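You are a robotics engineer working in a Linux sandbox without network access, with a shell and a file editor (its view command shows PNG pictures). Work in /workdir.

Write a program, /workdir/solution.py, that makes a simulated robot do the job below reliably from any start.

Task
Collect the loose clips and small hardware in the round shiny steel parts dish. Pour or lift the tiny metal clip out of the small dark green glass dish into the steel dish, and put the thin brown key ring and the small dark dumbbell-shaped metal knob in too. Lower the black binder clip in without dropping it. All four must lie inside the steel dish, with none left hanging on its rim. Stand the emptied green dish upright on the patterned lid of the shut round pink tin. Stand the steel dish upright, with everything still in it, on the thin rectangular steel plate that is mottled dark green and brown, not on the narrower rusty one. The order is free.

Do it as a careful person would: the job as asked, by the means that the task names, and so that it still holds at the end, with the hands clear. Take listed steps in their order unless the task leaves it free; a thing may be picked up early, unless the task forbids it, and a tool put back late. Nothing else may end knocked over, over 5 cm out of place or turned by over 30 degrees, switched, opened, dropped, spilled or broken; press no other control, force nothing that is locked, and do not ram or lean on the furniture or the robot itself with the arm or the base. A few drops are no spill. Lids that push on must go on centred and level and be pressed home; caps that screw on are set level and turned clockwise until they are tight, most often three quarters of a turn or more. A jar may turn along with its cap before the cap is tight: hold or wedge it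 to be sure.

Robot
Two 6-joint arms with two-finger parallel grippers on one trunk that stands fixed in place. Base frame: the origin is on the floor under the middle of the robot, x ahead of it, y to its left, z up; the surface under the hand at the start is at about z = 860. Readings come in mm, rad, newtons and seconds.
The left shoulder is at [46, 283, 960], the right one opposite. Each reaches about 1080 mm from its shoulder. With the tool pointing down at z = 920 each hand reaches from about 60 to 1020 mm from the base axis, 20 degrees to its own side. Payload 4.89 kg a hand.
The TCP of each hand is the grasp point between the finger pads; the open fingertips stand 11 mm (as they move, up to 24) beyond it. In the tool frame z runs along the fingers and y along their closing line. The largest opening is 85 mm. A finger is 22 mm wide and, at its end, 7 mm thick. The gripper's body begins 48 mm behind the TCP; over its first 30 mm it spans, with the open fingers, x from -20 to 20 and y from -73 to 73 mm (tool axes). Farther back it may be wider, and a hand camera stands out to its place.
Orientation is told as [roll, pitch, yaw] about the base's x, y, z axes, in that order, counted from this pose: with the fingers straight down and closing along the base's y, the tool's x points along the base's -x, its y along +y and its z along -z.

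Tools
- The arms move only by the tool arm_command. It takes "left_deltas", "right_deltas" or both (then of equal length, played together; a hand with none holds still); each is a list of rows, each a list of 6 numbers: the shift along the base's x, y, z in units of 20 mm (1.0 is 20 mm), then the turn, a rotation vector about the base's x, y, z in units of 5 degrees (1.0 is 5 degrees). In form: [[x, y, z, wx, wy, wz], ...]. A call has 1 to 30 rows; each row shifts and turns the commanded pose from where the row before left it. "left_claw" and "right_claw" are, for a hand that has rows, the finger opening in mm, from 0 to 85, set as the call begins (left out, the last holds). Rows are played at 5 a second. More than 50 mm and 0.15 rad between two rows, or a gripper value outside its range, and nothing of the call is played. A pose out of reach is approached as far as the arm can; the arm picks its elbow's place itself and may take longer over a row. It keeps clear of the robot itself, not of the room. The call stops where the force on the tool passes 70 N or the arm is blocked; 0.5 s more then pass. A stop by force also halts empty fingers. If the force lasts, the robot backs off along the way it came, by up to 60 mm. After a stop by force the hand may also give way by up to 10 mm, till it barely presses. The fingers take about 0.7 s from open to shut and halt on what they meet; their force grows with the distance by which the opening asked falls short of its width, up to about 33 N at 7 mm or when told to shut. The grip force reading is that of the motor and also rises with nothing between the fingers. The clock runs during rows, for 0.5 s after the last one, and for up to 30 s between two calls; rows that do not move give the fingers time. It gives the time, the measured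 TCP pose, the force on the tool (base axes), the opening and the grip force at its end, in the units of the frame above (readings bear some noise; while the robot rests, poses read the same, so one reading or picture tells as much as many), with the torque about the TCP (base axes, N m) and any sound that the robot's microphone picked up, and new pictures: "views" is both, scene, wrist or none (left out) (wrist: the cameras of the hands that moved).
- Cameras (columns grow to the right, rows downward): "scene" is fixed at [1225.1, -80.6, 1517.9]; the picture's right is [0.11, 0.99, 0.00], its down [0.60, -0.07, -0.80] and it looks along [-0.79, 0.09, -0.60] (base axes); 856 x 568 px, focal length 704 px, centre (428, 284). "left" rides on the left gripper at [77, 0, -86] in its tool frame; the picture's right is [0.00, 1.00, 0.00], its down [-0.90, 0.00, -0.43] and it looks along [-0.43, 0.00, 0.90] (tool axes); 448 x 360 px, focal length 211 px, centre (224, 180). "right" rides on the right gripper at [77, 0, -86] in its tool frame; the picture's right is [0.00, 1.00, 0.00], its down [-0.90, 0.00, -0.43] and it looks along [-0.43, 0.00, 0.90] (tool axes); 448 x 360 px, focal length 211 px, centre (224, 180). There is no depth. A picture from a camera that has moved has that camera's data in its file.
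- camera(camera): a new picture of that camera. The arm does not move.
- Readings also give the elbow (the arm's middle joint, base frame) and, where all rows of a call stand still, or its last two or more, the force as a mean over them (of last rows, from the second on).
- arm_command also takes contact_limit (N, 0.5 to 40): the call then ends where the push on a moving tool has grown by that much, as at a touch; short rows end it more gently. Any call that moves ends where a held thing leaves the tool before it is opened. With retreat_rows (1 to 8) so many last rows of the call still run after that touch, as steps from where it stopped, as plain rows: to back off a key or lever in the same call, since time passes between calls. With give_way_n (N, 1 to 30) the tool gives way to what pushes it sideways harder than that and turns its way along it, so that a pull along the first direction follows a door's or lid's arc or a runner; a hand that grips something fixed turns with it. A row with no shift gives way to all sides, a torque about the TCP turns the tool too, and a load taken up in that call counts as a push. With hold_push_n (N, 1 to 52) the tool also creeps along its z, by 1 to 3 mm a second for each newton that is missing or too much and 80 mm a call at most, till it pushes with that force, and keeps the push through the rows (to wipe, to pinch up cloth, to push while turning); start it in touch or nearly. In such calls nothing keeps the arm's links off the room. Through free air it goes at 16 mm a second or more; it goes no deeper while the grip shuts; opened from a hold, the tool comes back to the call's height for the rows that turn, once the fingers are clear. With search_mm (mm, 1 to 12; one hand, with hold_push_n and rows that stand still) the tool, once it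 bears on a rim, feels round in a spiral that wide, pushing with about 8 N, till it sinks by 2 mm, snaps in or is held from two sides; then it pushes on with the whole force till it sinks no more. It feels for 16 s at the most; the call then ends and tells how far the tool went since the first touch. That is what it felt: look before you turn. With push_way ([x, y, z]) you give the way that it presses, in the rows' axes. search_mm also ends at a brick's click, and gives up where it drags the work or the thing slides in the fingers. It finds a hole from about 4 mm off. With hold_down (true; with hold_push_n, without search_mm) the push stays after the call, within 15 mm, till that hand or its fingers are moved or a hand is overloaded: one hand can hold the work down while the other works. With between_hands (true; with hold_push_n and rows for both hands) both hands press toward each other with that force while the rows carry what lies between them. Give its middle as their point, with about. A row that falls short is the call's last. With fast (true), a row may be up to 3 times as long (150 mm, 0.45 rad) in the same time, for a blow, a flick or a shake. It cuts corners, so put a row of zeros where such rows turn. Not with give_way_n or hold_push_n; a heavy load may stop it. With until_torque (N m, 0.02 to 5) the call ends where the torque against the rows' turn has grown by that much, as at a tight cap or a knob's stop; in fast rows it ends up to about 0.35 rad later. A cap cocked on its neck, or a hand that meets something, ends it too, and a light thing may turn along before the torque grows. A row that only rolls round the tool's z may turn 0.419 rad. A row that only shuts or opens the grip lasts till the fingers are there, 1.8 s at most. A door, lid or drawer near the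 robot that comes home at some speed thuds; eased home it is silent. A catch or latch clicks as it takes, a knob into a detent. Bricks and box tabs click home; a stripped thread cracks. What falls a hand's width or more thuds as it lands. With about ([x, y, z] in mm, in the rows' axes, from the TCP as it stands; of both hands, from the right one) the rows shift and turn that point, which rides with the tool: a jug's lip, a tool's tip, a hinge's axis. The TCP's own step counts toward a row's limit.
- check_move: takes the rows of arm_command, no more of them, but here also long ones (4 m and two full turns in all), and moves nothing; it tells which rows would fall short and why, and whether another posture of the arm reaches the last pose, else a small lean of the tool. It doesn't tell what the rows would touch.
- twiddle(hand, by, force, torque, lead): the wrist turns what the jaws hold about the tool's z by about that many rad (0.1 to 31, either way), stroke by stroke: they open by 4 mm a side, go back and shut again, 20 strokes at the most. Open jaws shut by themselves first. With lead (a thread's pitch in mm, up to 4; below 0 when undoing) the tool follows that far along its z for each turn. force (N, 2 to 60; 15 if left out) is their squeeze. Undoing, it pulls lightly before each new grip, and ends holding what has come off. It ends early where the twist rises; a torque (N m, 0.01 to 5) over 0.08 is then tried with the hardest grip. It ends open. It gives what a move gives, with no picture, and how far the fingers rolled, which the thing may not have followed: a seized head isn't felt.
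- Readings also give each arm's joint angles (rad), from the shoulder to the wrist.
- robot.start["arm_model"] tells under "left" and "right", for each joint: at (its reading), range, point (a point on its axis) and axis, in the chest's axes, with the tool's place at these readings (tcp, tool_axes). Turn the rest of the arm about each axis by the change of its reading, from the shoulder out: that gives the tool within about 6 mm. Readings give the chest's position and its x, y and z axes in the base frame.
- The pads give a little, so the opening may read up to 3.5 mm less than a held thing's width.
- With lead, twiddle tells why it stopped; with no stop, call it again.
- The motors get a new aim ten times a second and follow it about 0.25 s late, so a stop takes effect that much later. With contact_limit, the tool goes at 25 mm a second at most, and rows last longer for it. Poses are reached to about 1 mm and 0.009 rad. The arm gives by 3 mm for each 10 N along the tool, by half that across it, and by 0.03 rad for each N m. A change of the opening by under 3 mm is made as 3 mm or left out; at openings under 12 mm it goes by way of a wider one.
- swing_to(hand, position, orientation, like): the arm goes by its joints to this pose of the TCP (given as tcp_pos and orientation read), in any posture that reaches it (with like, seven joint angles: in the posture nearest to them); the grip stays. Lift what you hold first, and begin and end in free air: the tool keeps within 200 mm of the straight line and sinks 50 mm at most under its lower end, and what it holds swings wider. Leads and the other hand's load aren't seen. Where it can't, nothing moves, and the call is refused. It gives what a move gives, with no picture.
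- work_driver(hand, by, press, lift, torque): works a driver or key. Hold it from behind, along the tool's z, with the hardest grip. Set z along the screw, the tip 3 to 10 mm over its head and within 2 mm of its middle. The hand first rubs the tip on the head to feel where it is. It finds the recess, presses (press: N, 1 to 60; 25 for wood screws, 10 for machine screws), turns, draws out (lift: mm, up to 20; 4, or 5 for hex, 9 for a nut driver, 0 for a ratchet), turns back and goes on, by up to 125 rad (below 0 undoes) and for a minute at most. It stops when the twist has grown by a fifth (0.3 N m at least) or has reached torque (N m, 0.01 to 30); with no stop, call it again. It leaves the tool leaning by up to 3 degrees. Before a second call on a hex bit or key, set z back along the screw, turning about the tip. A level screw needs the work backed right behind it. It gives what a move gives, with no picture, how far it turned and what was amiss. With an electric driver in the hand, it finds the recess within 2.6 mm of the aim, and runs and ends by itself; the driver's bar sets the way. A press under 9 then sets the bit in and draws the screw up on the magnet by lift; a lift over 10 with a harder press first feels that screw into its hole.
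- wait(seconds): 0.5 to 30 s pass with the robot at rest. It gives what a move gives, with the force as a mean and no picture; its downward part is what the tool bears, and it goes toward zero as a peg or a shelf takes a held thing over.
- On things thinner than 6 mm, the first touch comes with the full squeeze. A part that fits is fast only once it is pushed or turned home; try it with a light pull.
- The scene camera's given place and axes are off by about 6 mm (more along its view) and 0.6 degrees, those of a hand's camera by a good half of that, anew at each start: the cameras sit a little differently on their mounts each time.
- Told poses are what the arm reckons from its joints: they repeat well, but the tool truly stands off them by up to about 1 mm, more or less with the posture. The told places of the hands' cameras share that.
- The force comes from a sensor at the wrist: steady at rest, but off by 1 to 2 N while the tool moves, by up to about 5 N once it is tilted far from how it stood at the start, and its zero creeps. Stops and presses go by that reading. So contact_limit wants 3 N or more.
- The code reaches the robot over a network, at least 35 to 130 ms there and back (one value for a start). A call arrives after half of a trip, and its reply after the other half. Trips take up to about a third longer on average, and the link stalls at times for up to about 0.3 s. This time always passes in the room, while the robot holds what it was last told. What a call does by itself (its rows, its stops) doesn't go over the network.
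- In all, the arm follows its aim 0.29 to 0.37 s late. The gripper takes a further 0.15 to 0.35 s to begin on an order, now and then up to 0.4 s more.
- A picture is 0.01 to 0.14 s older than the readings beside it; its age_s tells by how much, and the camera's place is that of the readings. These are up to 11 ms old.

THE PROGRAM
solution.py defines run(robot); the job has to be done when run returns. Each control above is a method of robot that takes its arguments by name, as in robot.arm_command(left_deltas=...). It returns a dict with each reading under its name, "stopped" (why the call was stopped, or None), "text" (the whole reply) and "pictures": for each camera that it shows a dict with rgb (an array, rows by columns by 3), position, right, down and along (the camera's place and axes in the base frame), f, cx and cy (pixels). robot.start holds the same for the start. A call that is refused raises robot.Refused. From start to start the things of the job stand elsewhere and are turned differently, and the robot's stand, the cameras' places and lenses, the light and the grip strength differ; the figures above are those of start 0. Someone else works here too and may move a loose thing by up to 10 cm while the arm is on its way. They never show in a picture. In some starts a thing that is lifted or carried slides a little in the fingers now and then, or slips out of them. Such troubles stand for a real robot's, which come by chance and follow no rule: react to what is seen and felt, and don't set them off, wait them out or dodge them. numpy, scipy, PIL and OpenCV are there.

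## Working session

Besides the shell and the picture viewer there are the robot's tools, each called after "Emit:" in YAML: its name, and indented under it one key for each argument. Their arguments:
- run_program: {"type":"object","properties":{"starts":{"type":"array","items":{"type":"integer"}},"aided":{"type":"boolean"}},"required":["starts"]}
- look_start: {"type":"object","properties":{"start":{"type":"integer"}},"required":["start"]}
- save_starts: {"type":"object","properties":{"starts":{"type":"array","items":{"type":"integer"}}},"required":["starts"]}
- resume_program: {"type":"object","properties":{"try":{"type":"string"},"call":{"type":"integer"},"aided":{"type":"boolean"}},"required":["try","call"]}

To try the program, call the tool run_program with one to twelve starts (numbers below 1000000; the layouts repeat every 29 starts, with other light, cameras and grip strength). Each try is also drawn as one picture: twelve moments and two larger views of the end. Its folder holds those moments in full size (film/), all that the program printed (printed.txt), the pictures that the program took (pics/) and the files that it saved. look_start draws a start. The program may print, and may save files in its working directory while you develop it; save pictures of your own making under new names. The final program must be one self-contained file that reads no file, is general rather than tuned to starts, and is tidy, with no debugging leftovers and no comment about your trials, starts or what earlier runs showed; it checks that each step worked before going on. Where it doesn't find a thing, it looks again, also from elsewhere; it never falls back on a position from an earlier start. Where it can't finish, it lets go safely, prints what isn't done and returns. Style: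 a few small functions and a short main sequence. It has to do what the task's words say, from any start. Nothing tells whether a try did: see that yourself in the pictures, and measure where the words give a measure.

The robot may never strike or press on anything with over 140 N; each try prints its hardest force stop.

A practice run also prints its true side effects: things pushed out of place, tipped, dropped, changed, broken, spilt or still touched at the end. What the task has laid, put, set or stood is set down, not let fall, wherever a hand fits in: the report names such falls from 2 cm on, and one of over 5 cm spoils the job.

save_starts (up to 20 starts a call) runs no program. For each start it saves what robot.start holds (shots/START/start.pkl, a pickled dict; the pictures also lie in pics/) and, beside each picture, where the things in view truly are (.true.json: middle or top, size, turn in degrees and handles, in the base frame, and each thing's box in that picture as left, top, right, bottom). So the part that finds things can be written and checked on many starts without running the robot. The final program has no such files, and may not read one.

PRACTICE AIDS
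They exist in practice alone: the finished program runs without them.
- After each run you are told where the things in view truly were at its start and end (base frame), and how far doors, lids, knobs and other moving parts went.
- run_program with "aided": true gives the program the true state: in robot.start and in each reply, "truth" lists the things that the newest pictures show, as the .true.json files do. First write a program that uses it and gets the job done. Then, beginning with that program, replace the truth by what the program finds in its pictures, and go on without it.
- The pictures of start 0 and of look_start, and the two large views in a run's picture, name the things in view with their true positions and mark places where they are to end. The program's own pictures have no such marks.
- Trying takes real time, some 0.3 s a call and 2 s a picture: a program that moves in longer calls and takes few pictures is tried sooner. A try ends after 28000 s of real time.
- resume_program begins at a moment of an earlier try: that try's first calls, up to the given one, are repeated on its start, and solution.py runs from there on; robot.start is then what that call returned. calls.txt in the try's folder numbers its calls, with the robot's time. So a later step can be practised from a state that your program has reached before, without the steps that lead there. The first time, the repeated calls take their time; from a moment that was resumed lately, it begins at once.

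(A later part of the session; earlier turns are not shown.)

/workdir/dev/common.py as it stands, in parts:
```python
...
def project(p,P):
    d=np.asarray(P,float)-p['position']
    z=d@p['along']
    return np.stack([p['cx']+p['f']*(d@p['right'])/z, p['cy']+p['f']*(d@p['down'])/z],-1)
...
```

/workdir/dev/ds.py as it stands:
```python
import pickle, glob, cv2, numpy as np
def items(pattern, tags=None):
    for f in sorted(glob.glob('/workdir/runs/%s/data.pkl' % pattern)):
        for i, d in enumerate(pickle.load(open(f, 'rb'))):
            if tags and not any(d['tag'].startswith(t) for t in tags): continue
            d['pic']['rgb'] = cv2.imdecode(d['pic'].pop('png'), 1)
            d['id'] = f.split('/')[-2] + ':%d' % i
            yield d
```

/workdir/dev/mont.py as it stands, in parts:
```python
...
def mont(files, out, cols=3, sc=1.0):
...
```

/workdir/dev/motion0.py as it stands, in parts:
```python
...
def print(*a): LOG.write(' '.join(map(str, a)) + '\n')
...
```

View /workdir/dev/a.png

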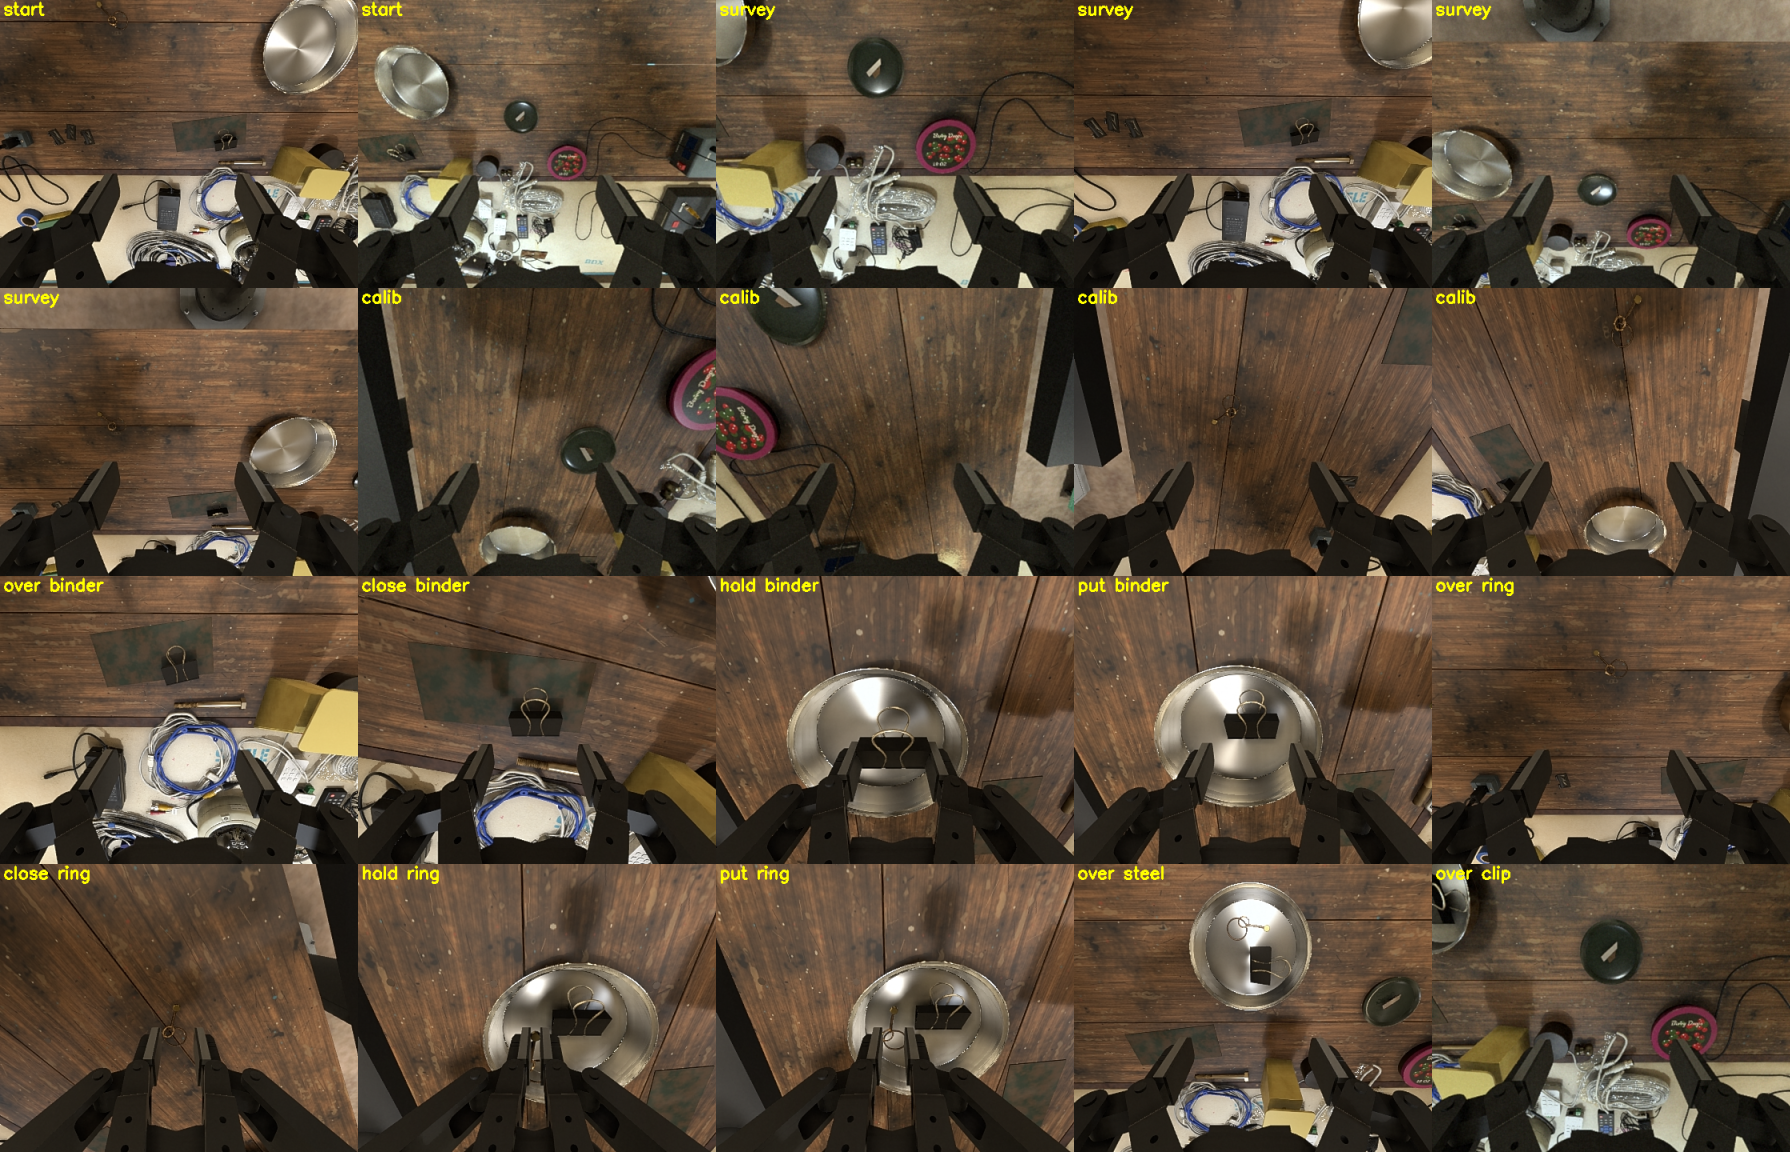

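View /workdir/dev/b.png

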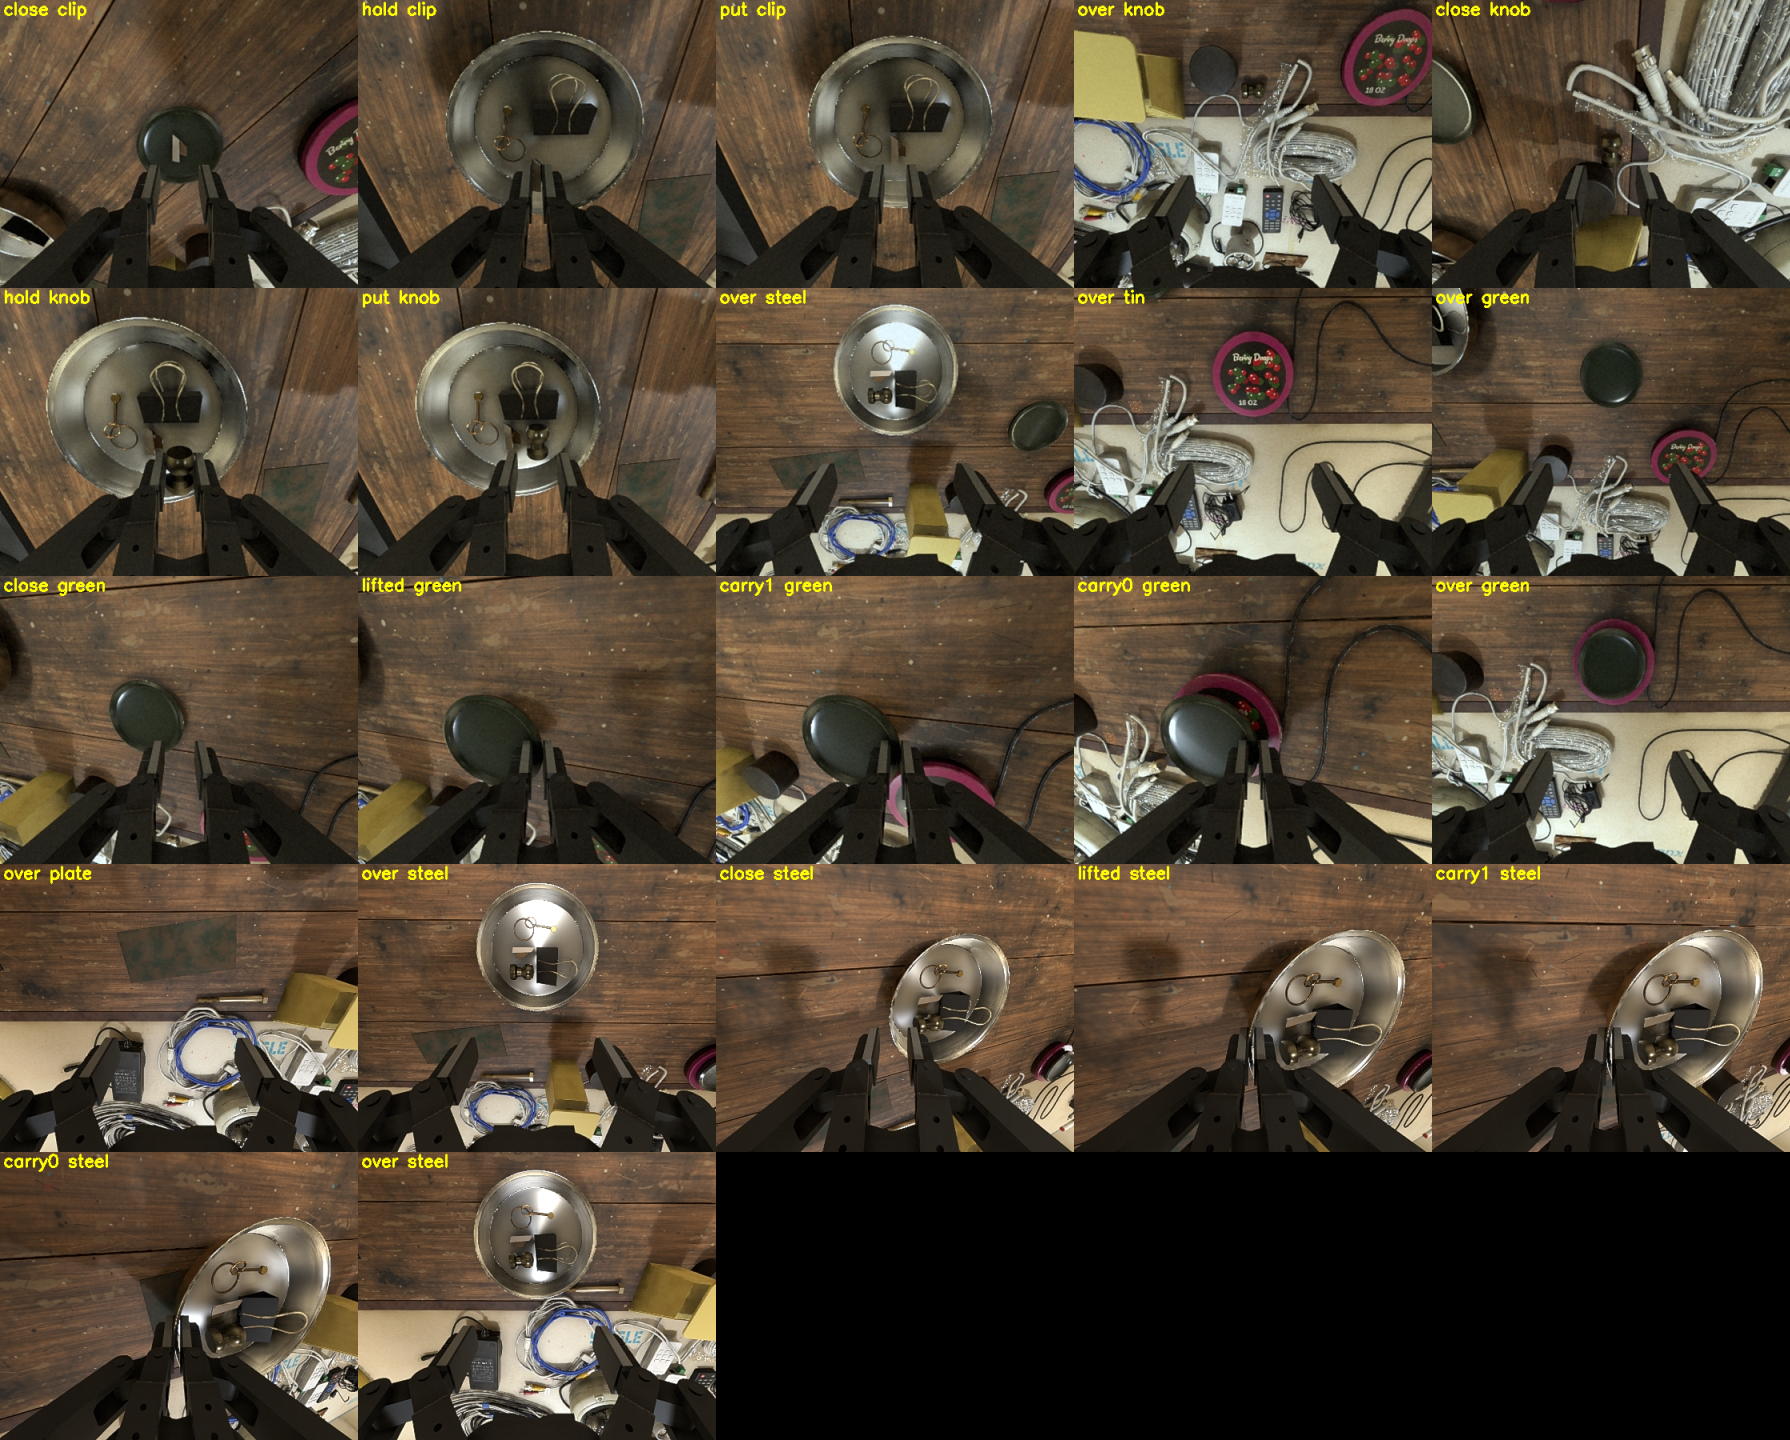

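```bash
cd /workdir/dev && cat > cache.py <<'E'
import pickle, glob, cv2, numpy as np
N = {'binder': 'binder clip', 'ring': 'key ring', 'clip': 'metal clip', 'knob': 'metal knob', 'steel': 'steel parts dish',
     'green': 'dark green dish', 'tin': 'tin lid', 'plate': 'green steel plate', 'scale': 'scale pan'}
from ds import items
E
cat > t3.py <<'E'
from cache import *; from common import *
import collections
def turned(v, deg):
    c, s = np.cos(np.radians(deg)), np.sin(np.radians(deg))
    return np.asarray(v, float) @ np.array([[c, s], [-s, c]])
def feats(rgb):
    lg=np.log(cv2.GaussianBlur(rgb.astype(np.float32),(0,0),.7)+8)
    return np.dstack([lg.mean(2),lg[...,0]-lg[...,1],lg[...,1]-lg[...,2]])
S=collections.defaultdict(list)
def disc(r0,r1):
    a=np.arange(-r1,r1+1,1.5);X,Y=np.meshgrid(a,a);R=np.hypot(X,Y);m=(R>=r0)&(R<=r1);return np.c_[X[m],Y[m]]
def box(a,b,c=(0,0)):
    X,Y=np.meshgrid(np.arange(-a,a+.1,1),np.arange(-b,b+.1,1));return np.c_[X.ravel(),Y.ravel()]+c
for d in items('00[78]_start*',['over','close']):
    p=d['pic']; F=feats(p['rgb'])
    top=F[:210].reshape(-1,3)
    m=(top[:,1]>.18)&(top[:,1]<.7)&(top[:,2]>.1)&(top[:,2]<.6)
    w=np.median(top[m],0); S['wood'].append(np.r_[w,m.mean()*np.ones(3)])
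    n=d['tag'].split()[1]; t=d['truth'][N[n]]
    pts,z={'binder':(box(18,6,(0,-12)),877),'ring':(disc(0,2.5)+(22,-3.9),864),'clip':(turned(box(8,2),43),873),'knob':(box(13,7),873),'steel':(disc(58,70),895),'green':(disc(18,38),868),'tin':(disc(48,53),879),'plate':(box(70,25),862)}[n]
    P=turned(pts,t.get('yaw',0))+t['centre'][:2]
    if n=='green' and t['centre'][2]>875: continue
    uv=project(p,np.c_[P,P[:,0]*0+z]).astype(int)
    ok=(uv[:,0]>=0)&(uv[:,0]<448)&(uv[:,1]>=0)&(uv[:,1]<210)
    if ok.mean()<.5: continue
    v=F[uv[ok,1],uv[ok,0]]-w
    S[d['tag']].append(np.r_[np.median(v,0),v.std(0)])
np.set_printoptions(precision=2,suppress=True,linewidth=200)
for k,v in S.items():
    v=np.array(v); print('%-14s'%k,len(v),'min',v.min(0)[:3],'med',np.median(v,0)[:3],'max',v.max(0)[:3],'sd',np.median(v,0)[3:])
E
python t3.py; cat layouts.txt | head -40
```

```text
wood           326 min [4.07 0.21 0.25] med [4.4  0.28 0.31] max [4.89 0.44 0.44] sd [0.76 0.76 0.76]
over binder    18 min [-0.99 -0.19 -0.18] med [-0.86 -0.13 -0.06] max [-0.5  -0.1   0.02] sd [0.28 0.03 0.05]
close binder   18 min [-1.18 -0.18 -0.15] med [-0.79 -0.14 -0.08] max [-0.43 -0.08  0.03] sd [0.28 0.03 0.06]
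over ring      19 min [-0.2  -0.29 -0.12] med [ 0.15 -0.06  0.16] max [ 0.86 -0.    0.27] sd [0.12 0.02 0.05]
close ring     19 min [-0.66 -0.11 -0.06] med [-0.24 -0.01  0.25] max [0.42 0.06 0.44] sd [0.09 0.01 0.08]
over steel     72 min [-0.05 -0.21 -0.18] med [ 0.19 -0.19 -0.16] max [ 0.38 -0.14 -0.07] sd [0.37 0.03 0.06]
over clip      18 min [-0.3  -0.18 -0.17] med [ 0.48 -0.15 -0.11] max [ 0.73 -0.03  0.05] sd [0.22 0.06 0.04]
close clip     18 min [-0.26 -0.16 -0.14] med [ 0.02 -0.13 -0.05] max [ 0.57 -0.01  0.07] sd [0.3  0.06 0.06]
over knob      18 min [-0.62 -0.11  0.03] med [-0.44 -0.08  0.11] max [-0.17 -0.05  0.14] sd [0.48 0.08 0.12]
close knob     18 min [-0.64 -0.12  0.05] med [-0.34 -0.1   0.09] max [-0.24 -0.07  0.11] sd [0.47 0.08 0.12]
over tin       18 min [ 0.07  0.46 -0.7 ] med [ 0.15  0.62 -0.65] max [ 0.19  0.73 -0.52] sd [0.21 0.21 0.15]
over green     18 min [-0.65 -0.34 -0.06] med [-0.62 -0.31 -0.02] max [-0.52 -0.3  -0.01] sd [0.26 0.03 0.07]
close green    18 min [-0.58 -0.29 -0.04] med [-0.54 -0.27 -0.02] max [-0.51 -0.26  0.  ] sd [0.24 0.03 0.07]
over plate     18 min [-0.36 -0.17 -0.09] med [-0.22 -0.16 -0.06] max [-0.09 -0.14 -0.02] sd [0.08 0.07 0.03]
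close steel    18 min [ 0.15 -0.19 -0.14] med [ 0.23 -0.17 -0.12] max [ 0.3  -0.1  -0.05] sd [0.28 0.03 0.06]
12 volt supply
   14 [685.0, 734.0, 905.0] [110.0, 132.0, 90.0] 0.0 0 [860.0, 950.0]  
binder clip
   0 [682.0, -239.0, 871.0] [50.0, 52.0, 19.0] 73.0 0 [862.0, 880.0]  
   1 [573.0, -369.0, 871.0] [50.0, 52.0, 19.0] -68.0 0 [862.0, 880.0]  
   2 [508.0, -431.0, 871.0] [50.0, 52.0, 19.0] -5.0 0 [862.0, 880.0]  
   3 [748.0, -333.0, 871.0] [50.0, 52.0, 19.0] 17.0 0 [862.0, 880.0]  
   4 [504.0, -281.0, 871.0] [50.0, 52.0, 19.0] 86.0 0 [862.0, 880.0]  
   5 [481.0, -246.0, 871.0] [50.0, 52.0, 19.0] 131.0 0 [862.0, 880.0]  
   6 [573.0, -203.0, 871.0] [50.0, 52.0, 19.0] -175.0 0 [862.0, 880.0]  
   7 [589.0, -397.0, 871.0] [50.0, 52.0, 19.0] 7.0 0 [862.0, 880.0]  
   8 [689.0, -209.0, 871.0] [50.0, 52.0, 19.0] 7.0 0 [862.0, 880.0]  
   9 [512.0, -390.0, 871.0] [50.0, 52.0, 19.0] 148.0 0 [862.0, 880.0]  
   10 [649.0, -397.0, 871.0] [50.0, 52.0, 19.0] -162.0 0 [862.0, 880.0]  
   11 [724.0, -295.0, 871.0] [50.0, 52.0, 19.0] 96.0 0 [862.0, 880.0]  
   12 [528.0, -289.0, 871.0] [50.0, 52.0, 19.0] 104.0 0 [862.0, 880.0]  
   13 [653.0, -135.0, 871.0] [50.0, 52.0, 19.0] 103.0 0 [862.0, 880.0]  
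   14 [511.0, -261.0, 871.0] [50.0, 52.0, 19.0] -77.0 0 [862.0, 880.0]  
   15 [723.0, -233.0, 871.0] [50.0, 52.0, 19.0] 103.0 0 [862.0, 880.0]  
   16 [590.0, -286.0, 871.0] [50.0, 52.0, 19.0] -49.0 0 [862.0, 880.0]  
   17 [570.0, -404.0, 871.0] [50.0, 52.0, 19.0] -41.0 0 [862.0, 880.0]  
   18 [630.0, -172.0, 871.0] [50.0, 52.0, 19.0] 87.0 0 [862.0, 880.0]  
   19 [644.0, -354.0, 871.0] [50.0, 52.0, 19.0] -68.0 0 [862.0, 880.0]  
   20 [618.0, -272.0, 871.0] [50.0, 52.0, 19.0] -30.0 0 [862.0, 880.0]  
   21 [533.0, -316.0, 871.0] [50.0, 52.0, 19.0] -134.0 0 [862.0, 880.0]  
   22 [668.0, -270.0, 871.0] [50.0, 52.0, 19.0] -158.0 0 [862.0, 880.0]  
   23 [641.0, -339.0, 871.0] [50.0, 52.0, 19.0] 24.0 0 [862.0, 880.0]  
   24 [560.0, -281.0, 871.0] [50.0, 52.0, 19.0] 102.0 0 [862.0, 880.0]  
   25 [526.0, -224.0, 871.0] [50.0, 52.0, 19.0] -75.0 0 [862.0, 880.0]  
   26 [578.0, -166.0, 871.0] [50.0, 52.0, 19.0] 48.0 0 [862.0, 880.0]  
   27 [564.0, -356.0, 871.0] [50.0, 52.0, 19.0] -95.0 0 [862.0, 880.0]  
   28 [701.0, -425.0, 871.0] [50.0, 52.0, 19.0] 19.0 0 [862.0, 880.0]  
black power test lead
   1 [629.0, 482.0, 883.0] None None None None  
   5 [579.0, 532.0, 883.0] None None None None  
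   7 [579.0, 482.0, 883.0] None None None None  
   13 [629.0, 482.0, 883.0] None None None None  
   14 [679.0, 532.0, 883.0] None None None None  
   16 [629.0, 432.0, 883.0] None None None None  
   17 [679.0, 482.0, 883.0] None None None None  
```

```bash
cd /workdir/dev && cat > t4.py <<'E'
import sys
from cache import *; from common import *; from mont import mont
n=sys.argv[1]; tags=sys.argv[2].split(','); z=float(sys.argv[3]); half=float(sys.argv[4]); pat=sys.argv[5] if len(sys.argv)>5 else '00[78]_start*'
gain=float(sys.argv[6]) if len(sys.argv)>6 else 1.5
def turned(v, deg):
    c, s = np.cos(np.radians(deg)), np.sin(np.radians(deg))
    return np.asarray(v, float) @ np.array([[c, s], [-s, c]])
ims=[]
for d in items(pat,tags):
    if d['cam']=='scene': continue
    p=d['pic']; t=d['truth'].get(N[n])
    if not t: continue
    u=project(p,[*t['centre'][:2],z])
    if not(10<u[0]<438 and 10<u[1]<215): continue
    a=np.linspace(-half,half,220); X,Y=np.meshgrid(a,a,indexing='ij')
    P=turned(np.stack([X,Y],-1),t.get('yaw',0))+t['centre'][:2]
    uv=project(p,np.dstack([P,X*0+z])).astype(np.float32)-.5
    im=cv2.remap(p['rgb'],uv[...,0],uv[...,1],cv2.INTER_CUBIC)
    im=np.clip(im[:,:,::-1]*gain,0,255).astype(np.uint8).copy()
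    for k in np.arange(-(half//10)*10,half+1,10):
        for j in np.arange(-(half//10)*10,half+1,10):
            cv2.circle(im,(int(round((j+half)/2/half*219)),int(round((k+half)/2/half*219))),0 if k or j else 2,(0,255,255),-1)
    cv2.putText(im,d['id'][9:]+' '+d['tag'],(2,12),0,0.4,(255,255,255),1)
    ims.append(im)
print(len(ims))
mont(ims[:40],'a.png',8,1)
E
python t4.py ring "over ring,close ring" 863 40
```

```text
38
```

View /workdir/dev/a.png

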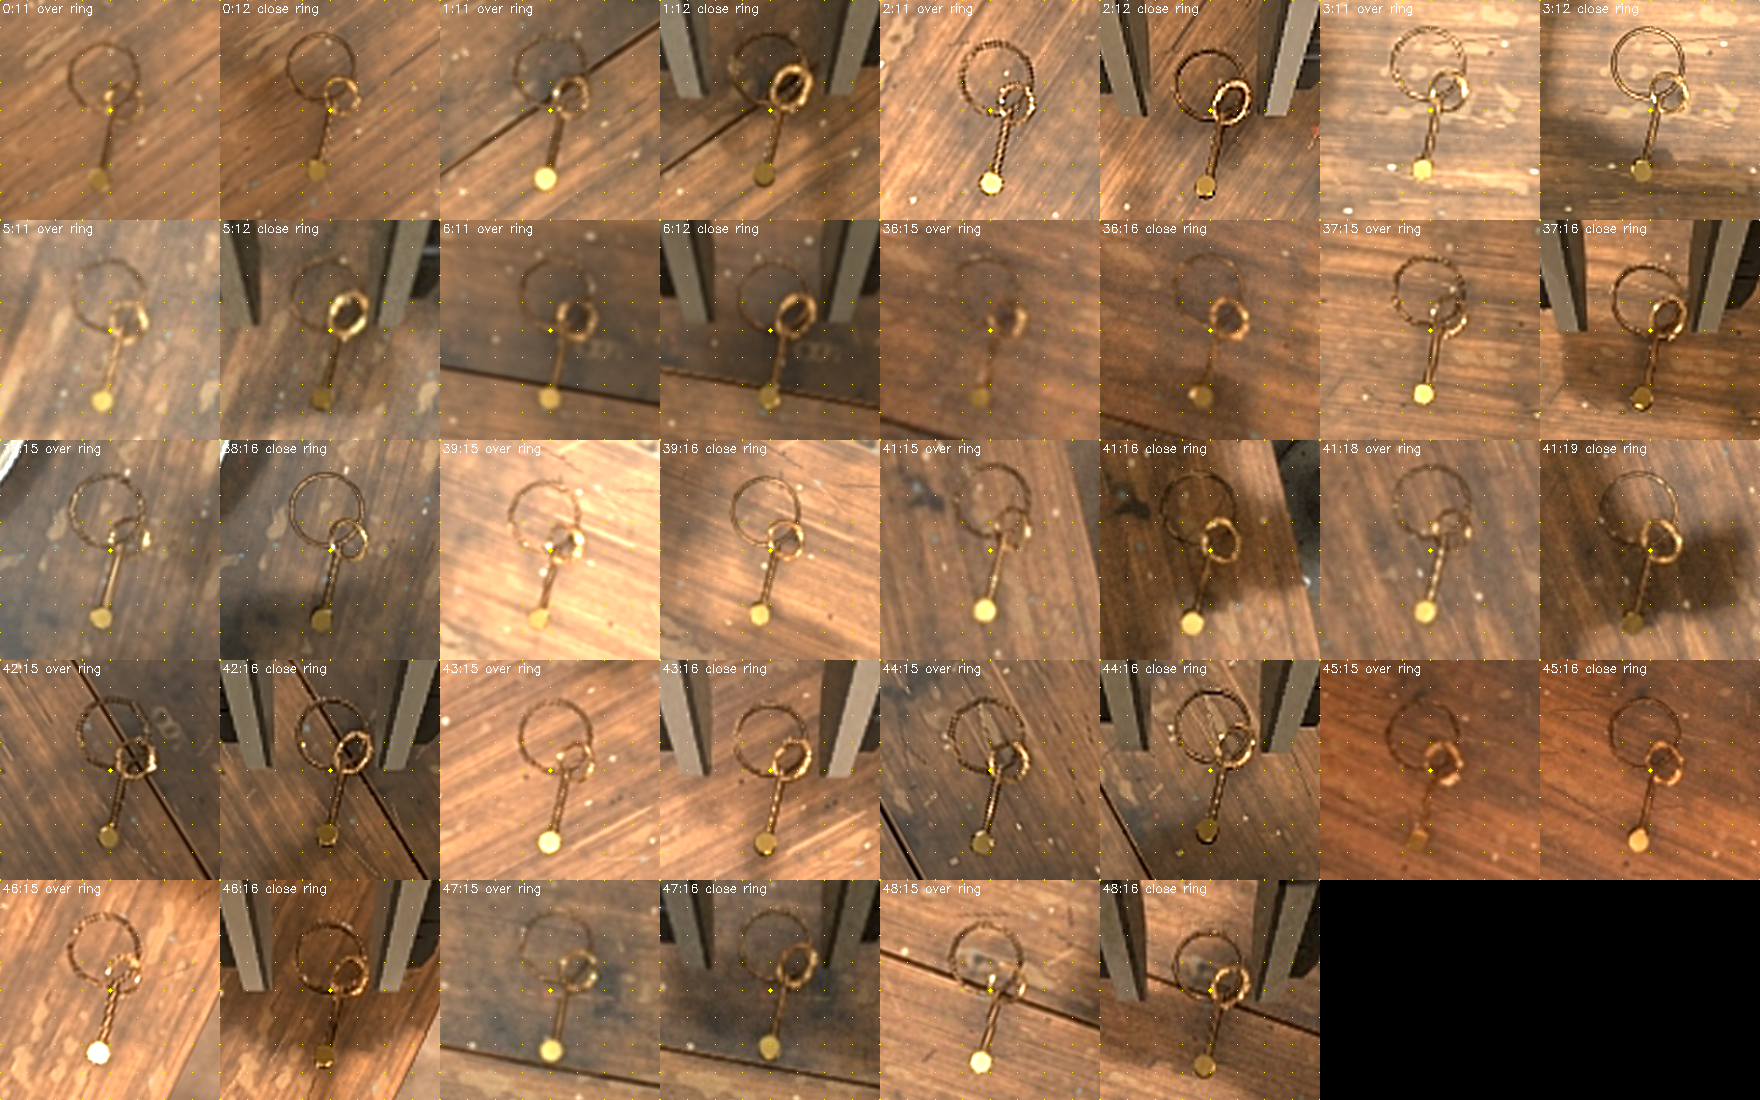

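```bash
cd /workdir/dev && cat > t5.py <<'E'
import sys
from cache import *; from common import *; from mont import mont
n=sys.argv[1]; tags=sys.argv[2].split(','); z=float(sys.argv[3]); half=float(sys.argv[4]); pat=sys.argv[5] if len(sys.argv)>5 else '00[78]_start*'
def turned(v, deg):
    c, s = np.cos(np.radians(deg)), np.sin(np.radians(deg))
    return np.asarray(v, float) @ np.array([[c, s], [-s, c]])
def feats(rgb):
    lg=np.log(rgb.astype(np.float32)+8)
    F=np.dstack([lg.mean(2),lg[...,0]-lg[...,1],lg[...,1]-lg[...,2]])
    top=F[:210].reshape(-1,3)
    m=(top[:,1]>.18)&(top[:,1]<.7)&(top[:,2]>.1)&(top[:,2]<.6)
    return F-np.median(top[m],0)
ims=[];allf=[]
for d in items(pat,tags):
    if d['cam']=='scene': continue
    p=d['pic']; t=d['truth'].get(N[n])
    if not t: continue
    u=project(p,[*t['centre'][:2],z])
    if not(10<u[0]<438 and 10<u[1]<205): continue
    a=np.linspace(-half,half,150); X,Y=np.meshgrid(a,a,indexing='ij')
    P=turned(np.stack([X,Y],-1),t.get('yaw',0))+t['centre'][:2]
    uv=project(p,np.dstack([P,X*0+z])).astype(np.float32)-.5
    F=cv2.remap(feats(p['rgb']),uv[...,0],uv[...,1],cv2.INTER_CUBIC)
    allf.append(F)
    im=np.clip(np.hstack([F[...,0]*130,F[...,1]*450,F[...,2]*450])+128,0,255).astype(np.uint8)
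    im=cv2.cvtColor(im,cv2.COLOR_GRAY2BGR)
    cv2.putText(im,d['id'][9:]+' '+d['tag'],(2,12),0,0.4,(0,255,255),1)
    ims.append(im)
print(len(ims))
mont(ims[:32],'a.png',4,1)
E
python t5.py ring "over ring,survey" 863 40 '008_start*'
```

```text
26
```

View /workdir/dev/a.png

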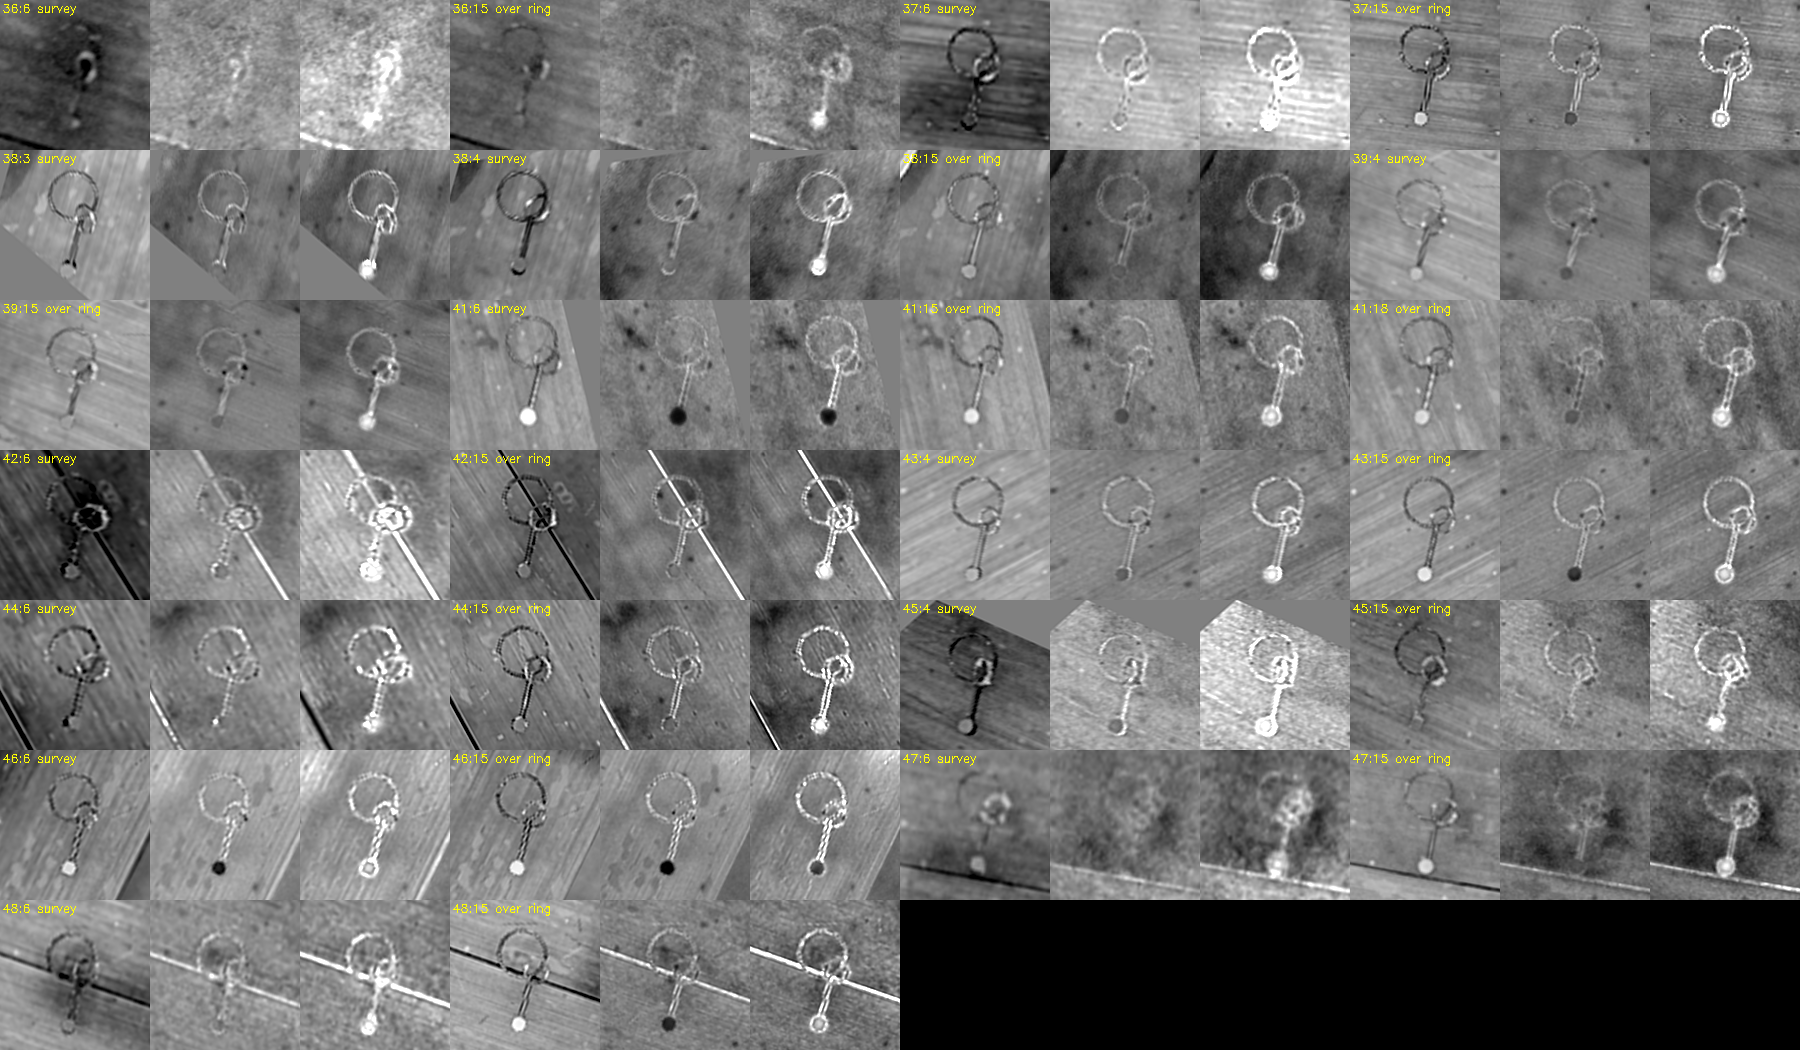

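```bash
cd /workdir/dev && python t5.py steel "over steel,hold,close steel" 902 110 '008_start4[23]' && cp a.png b.png && python t5.py knob "over knob,close knob,survey" 871 40 '008_start*'
```

```text
15
35
```

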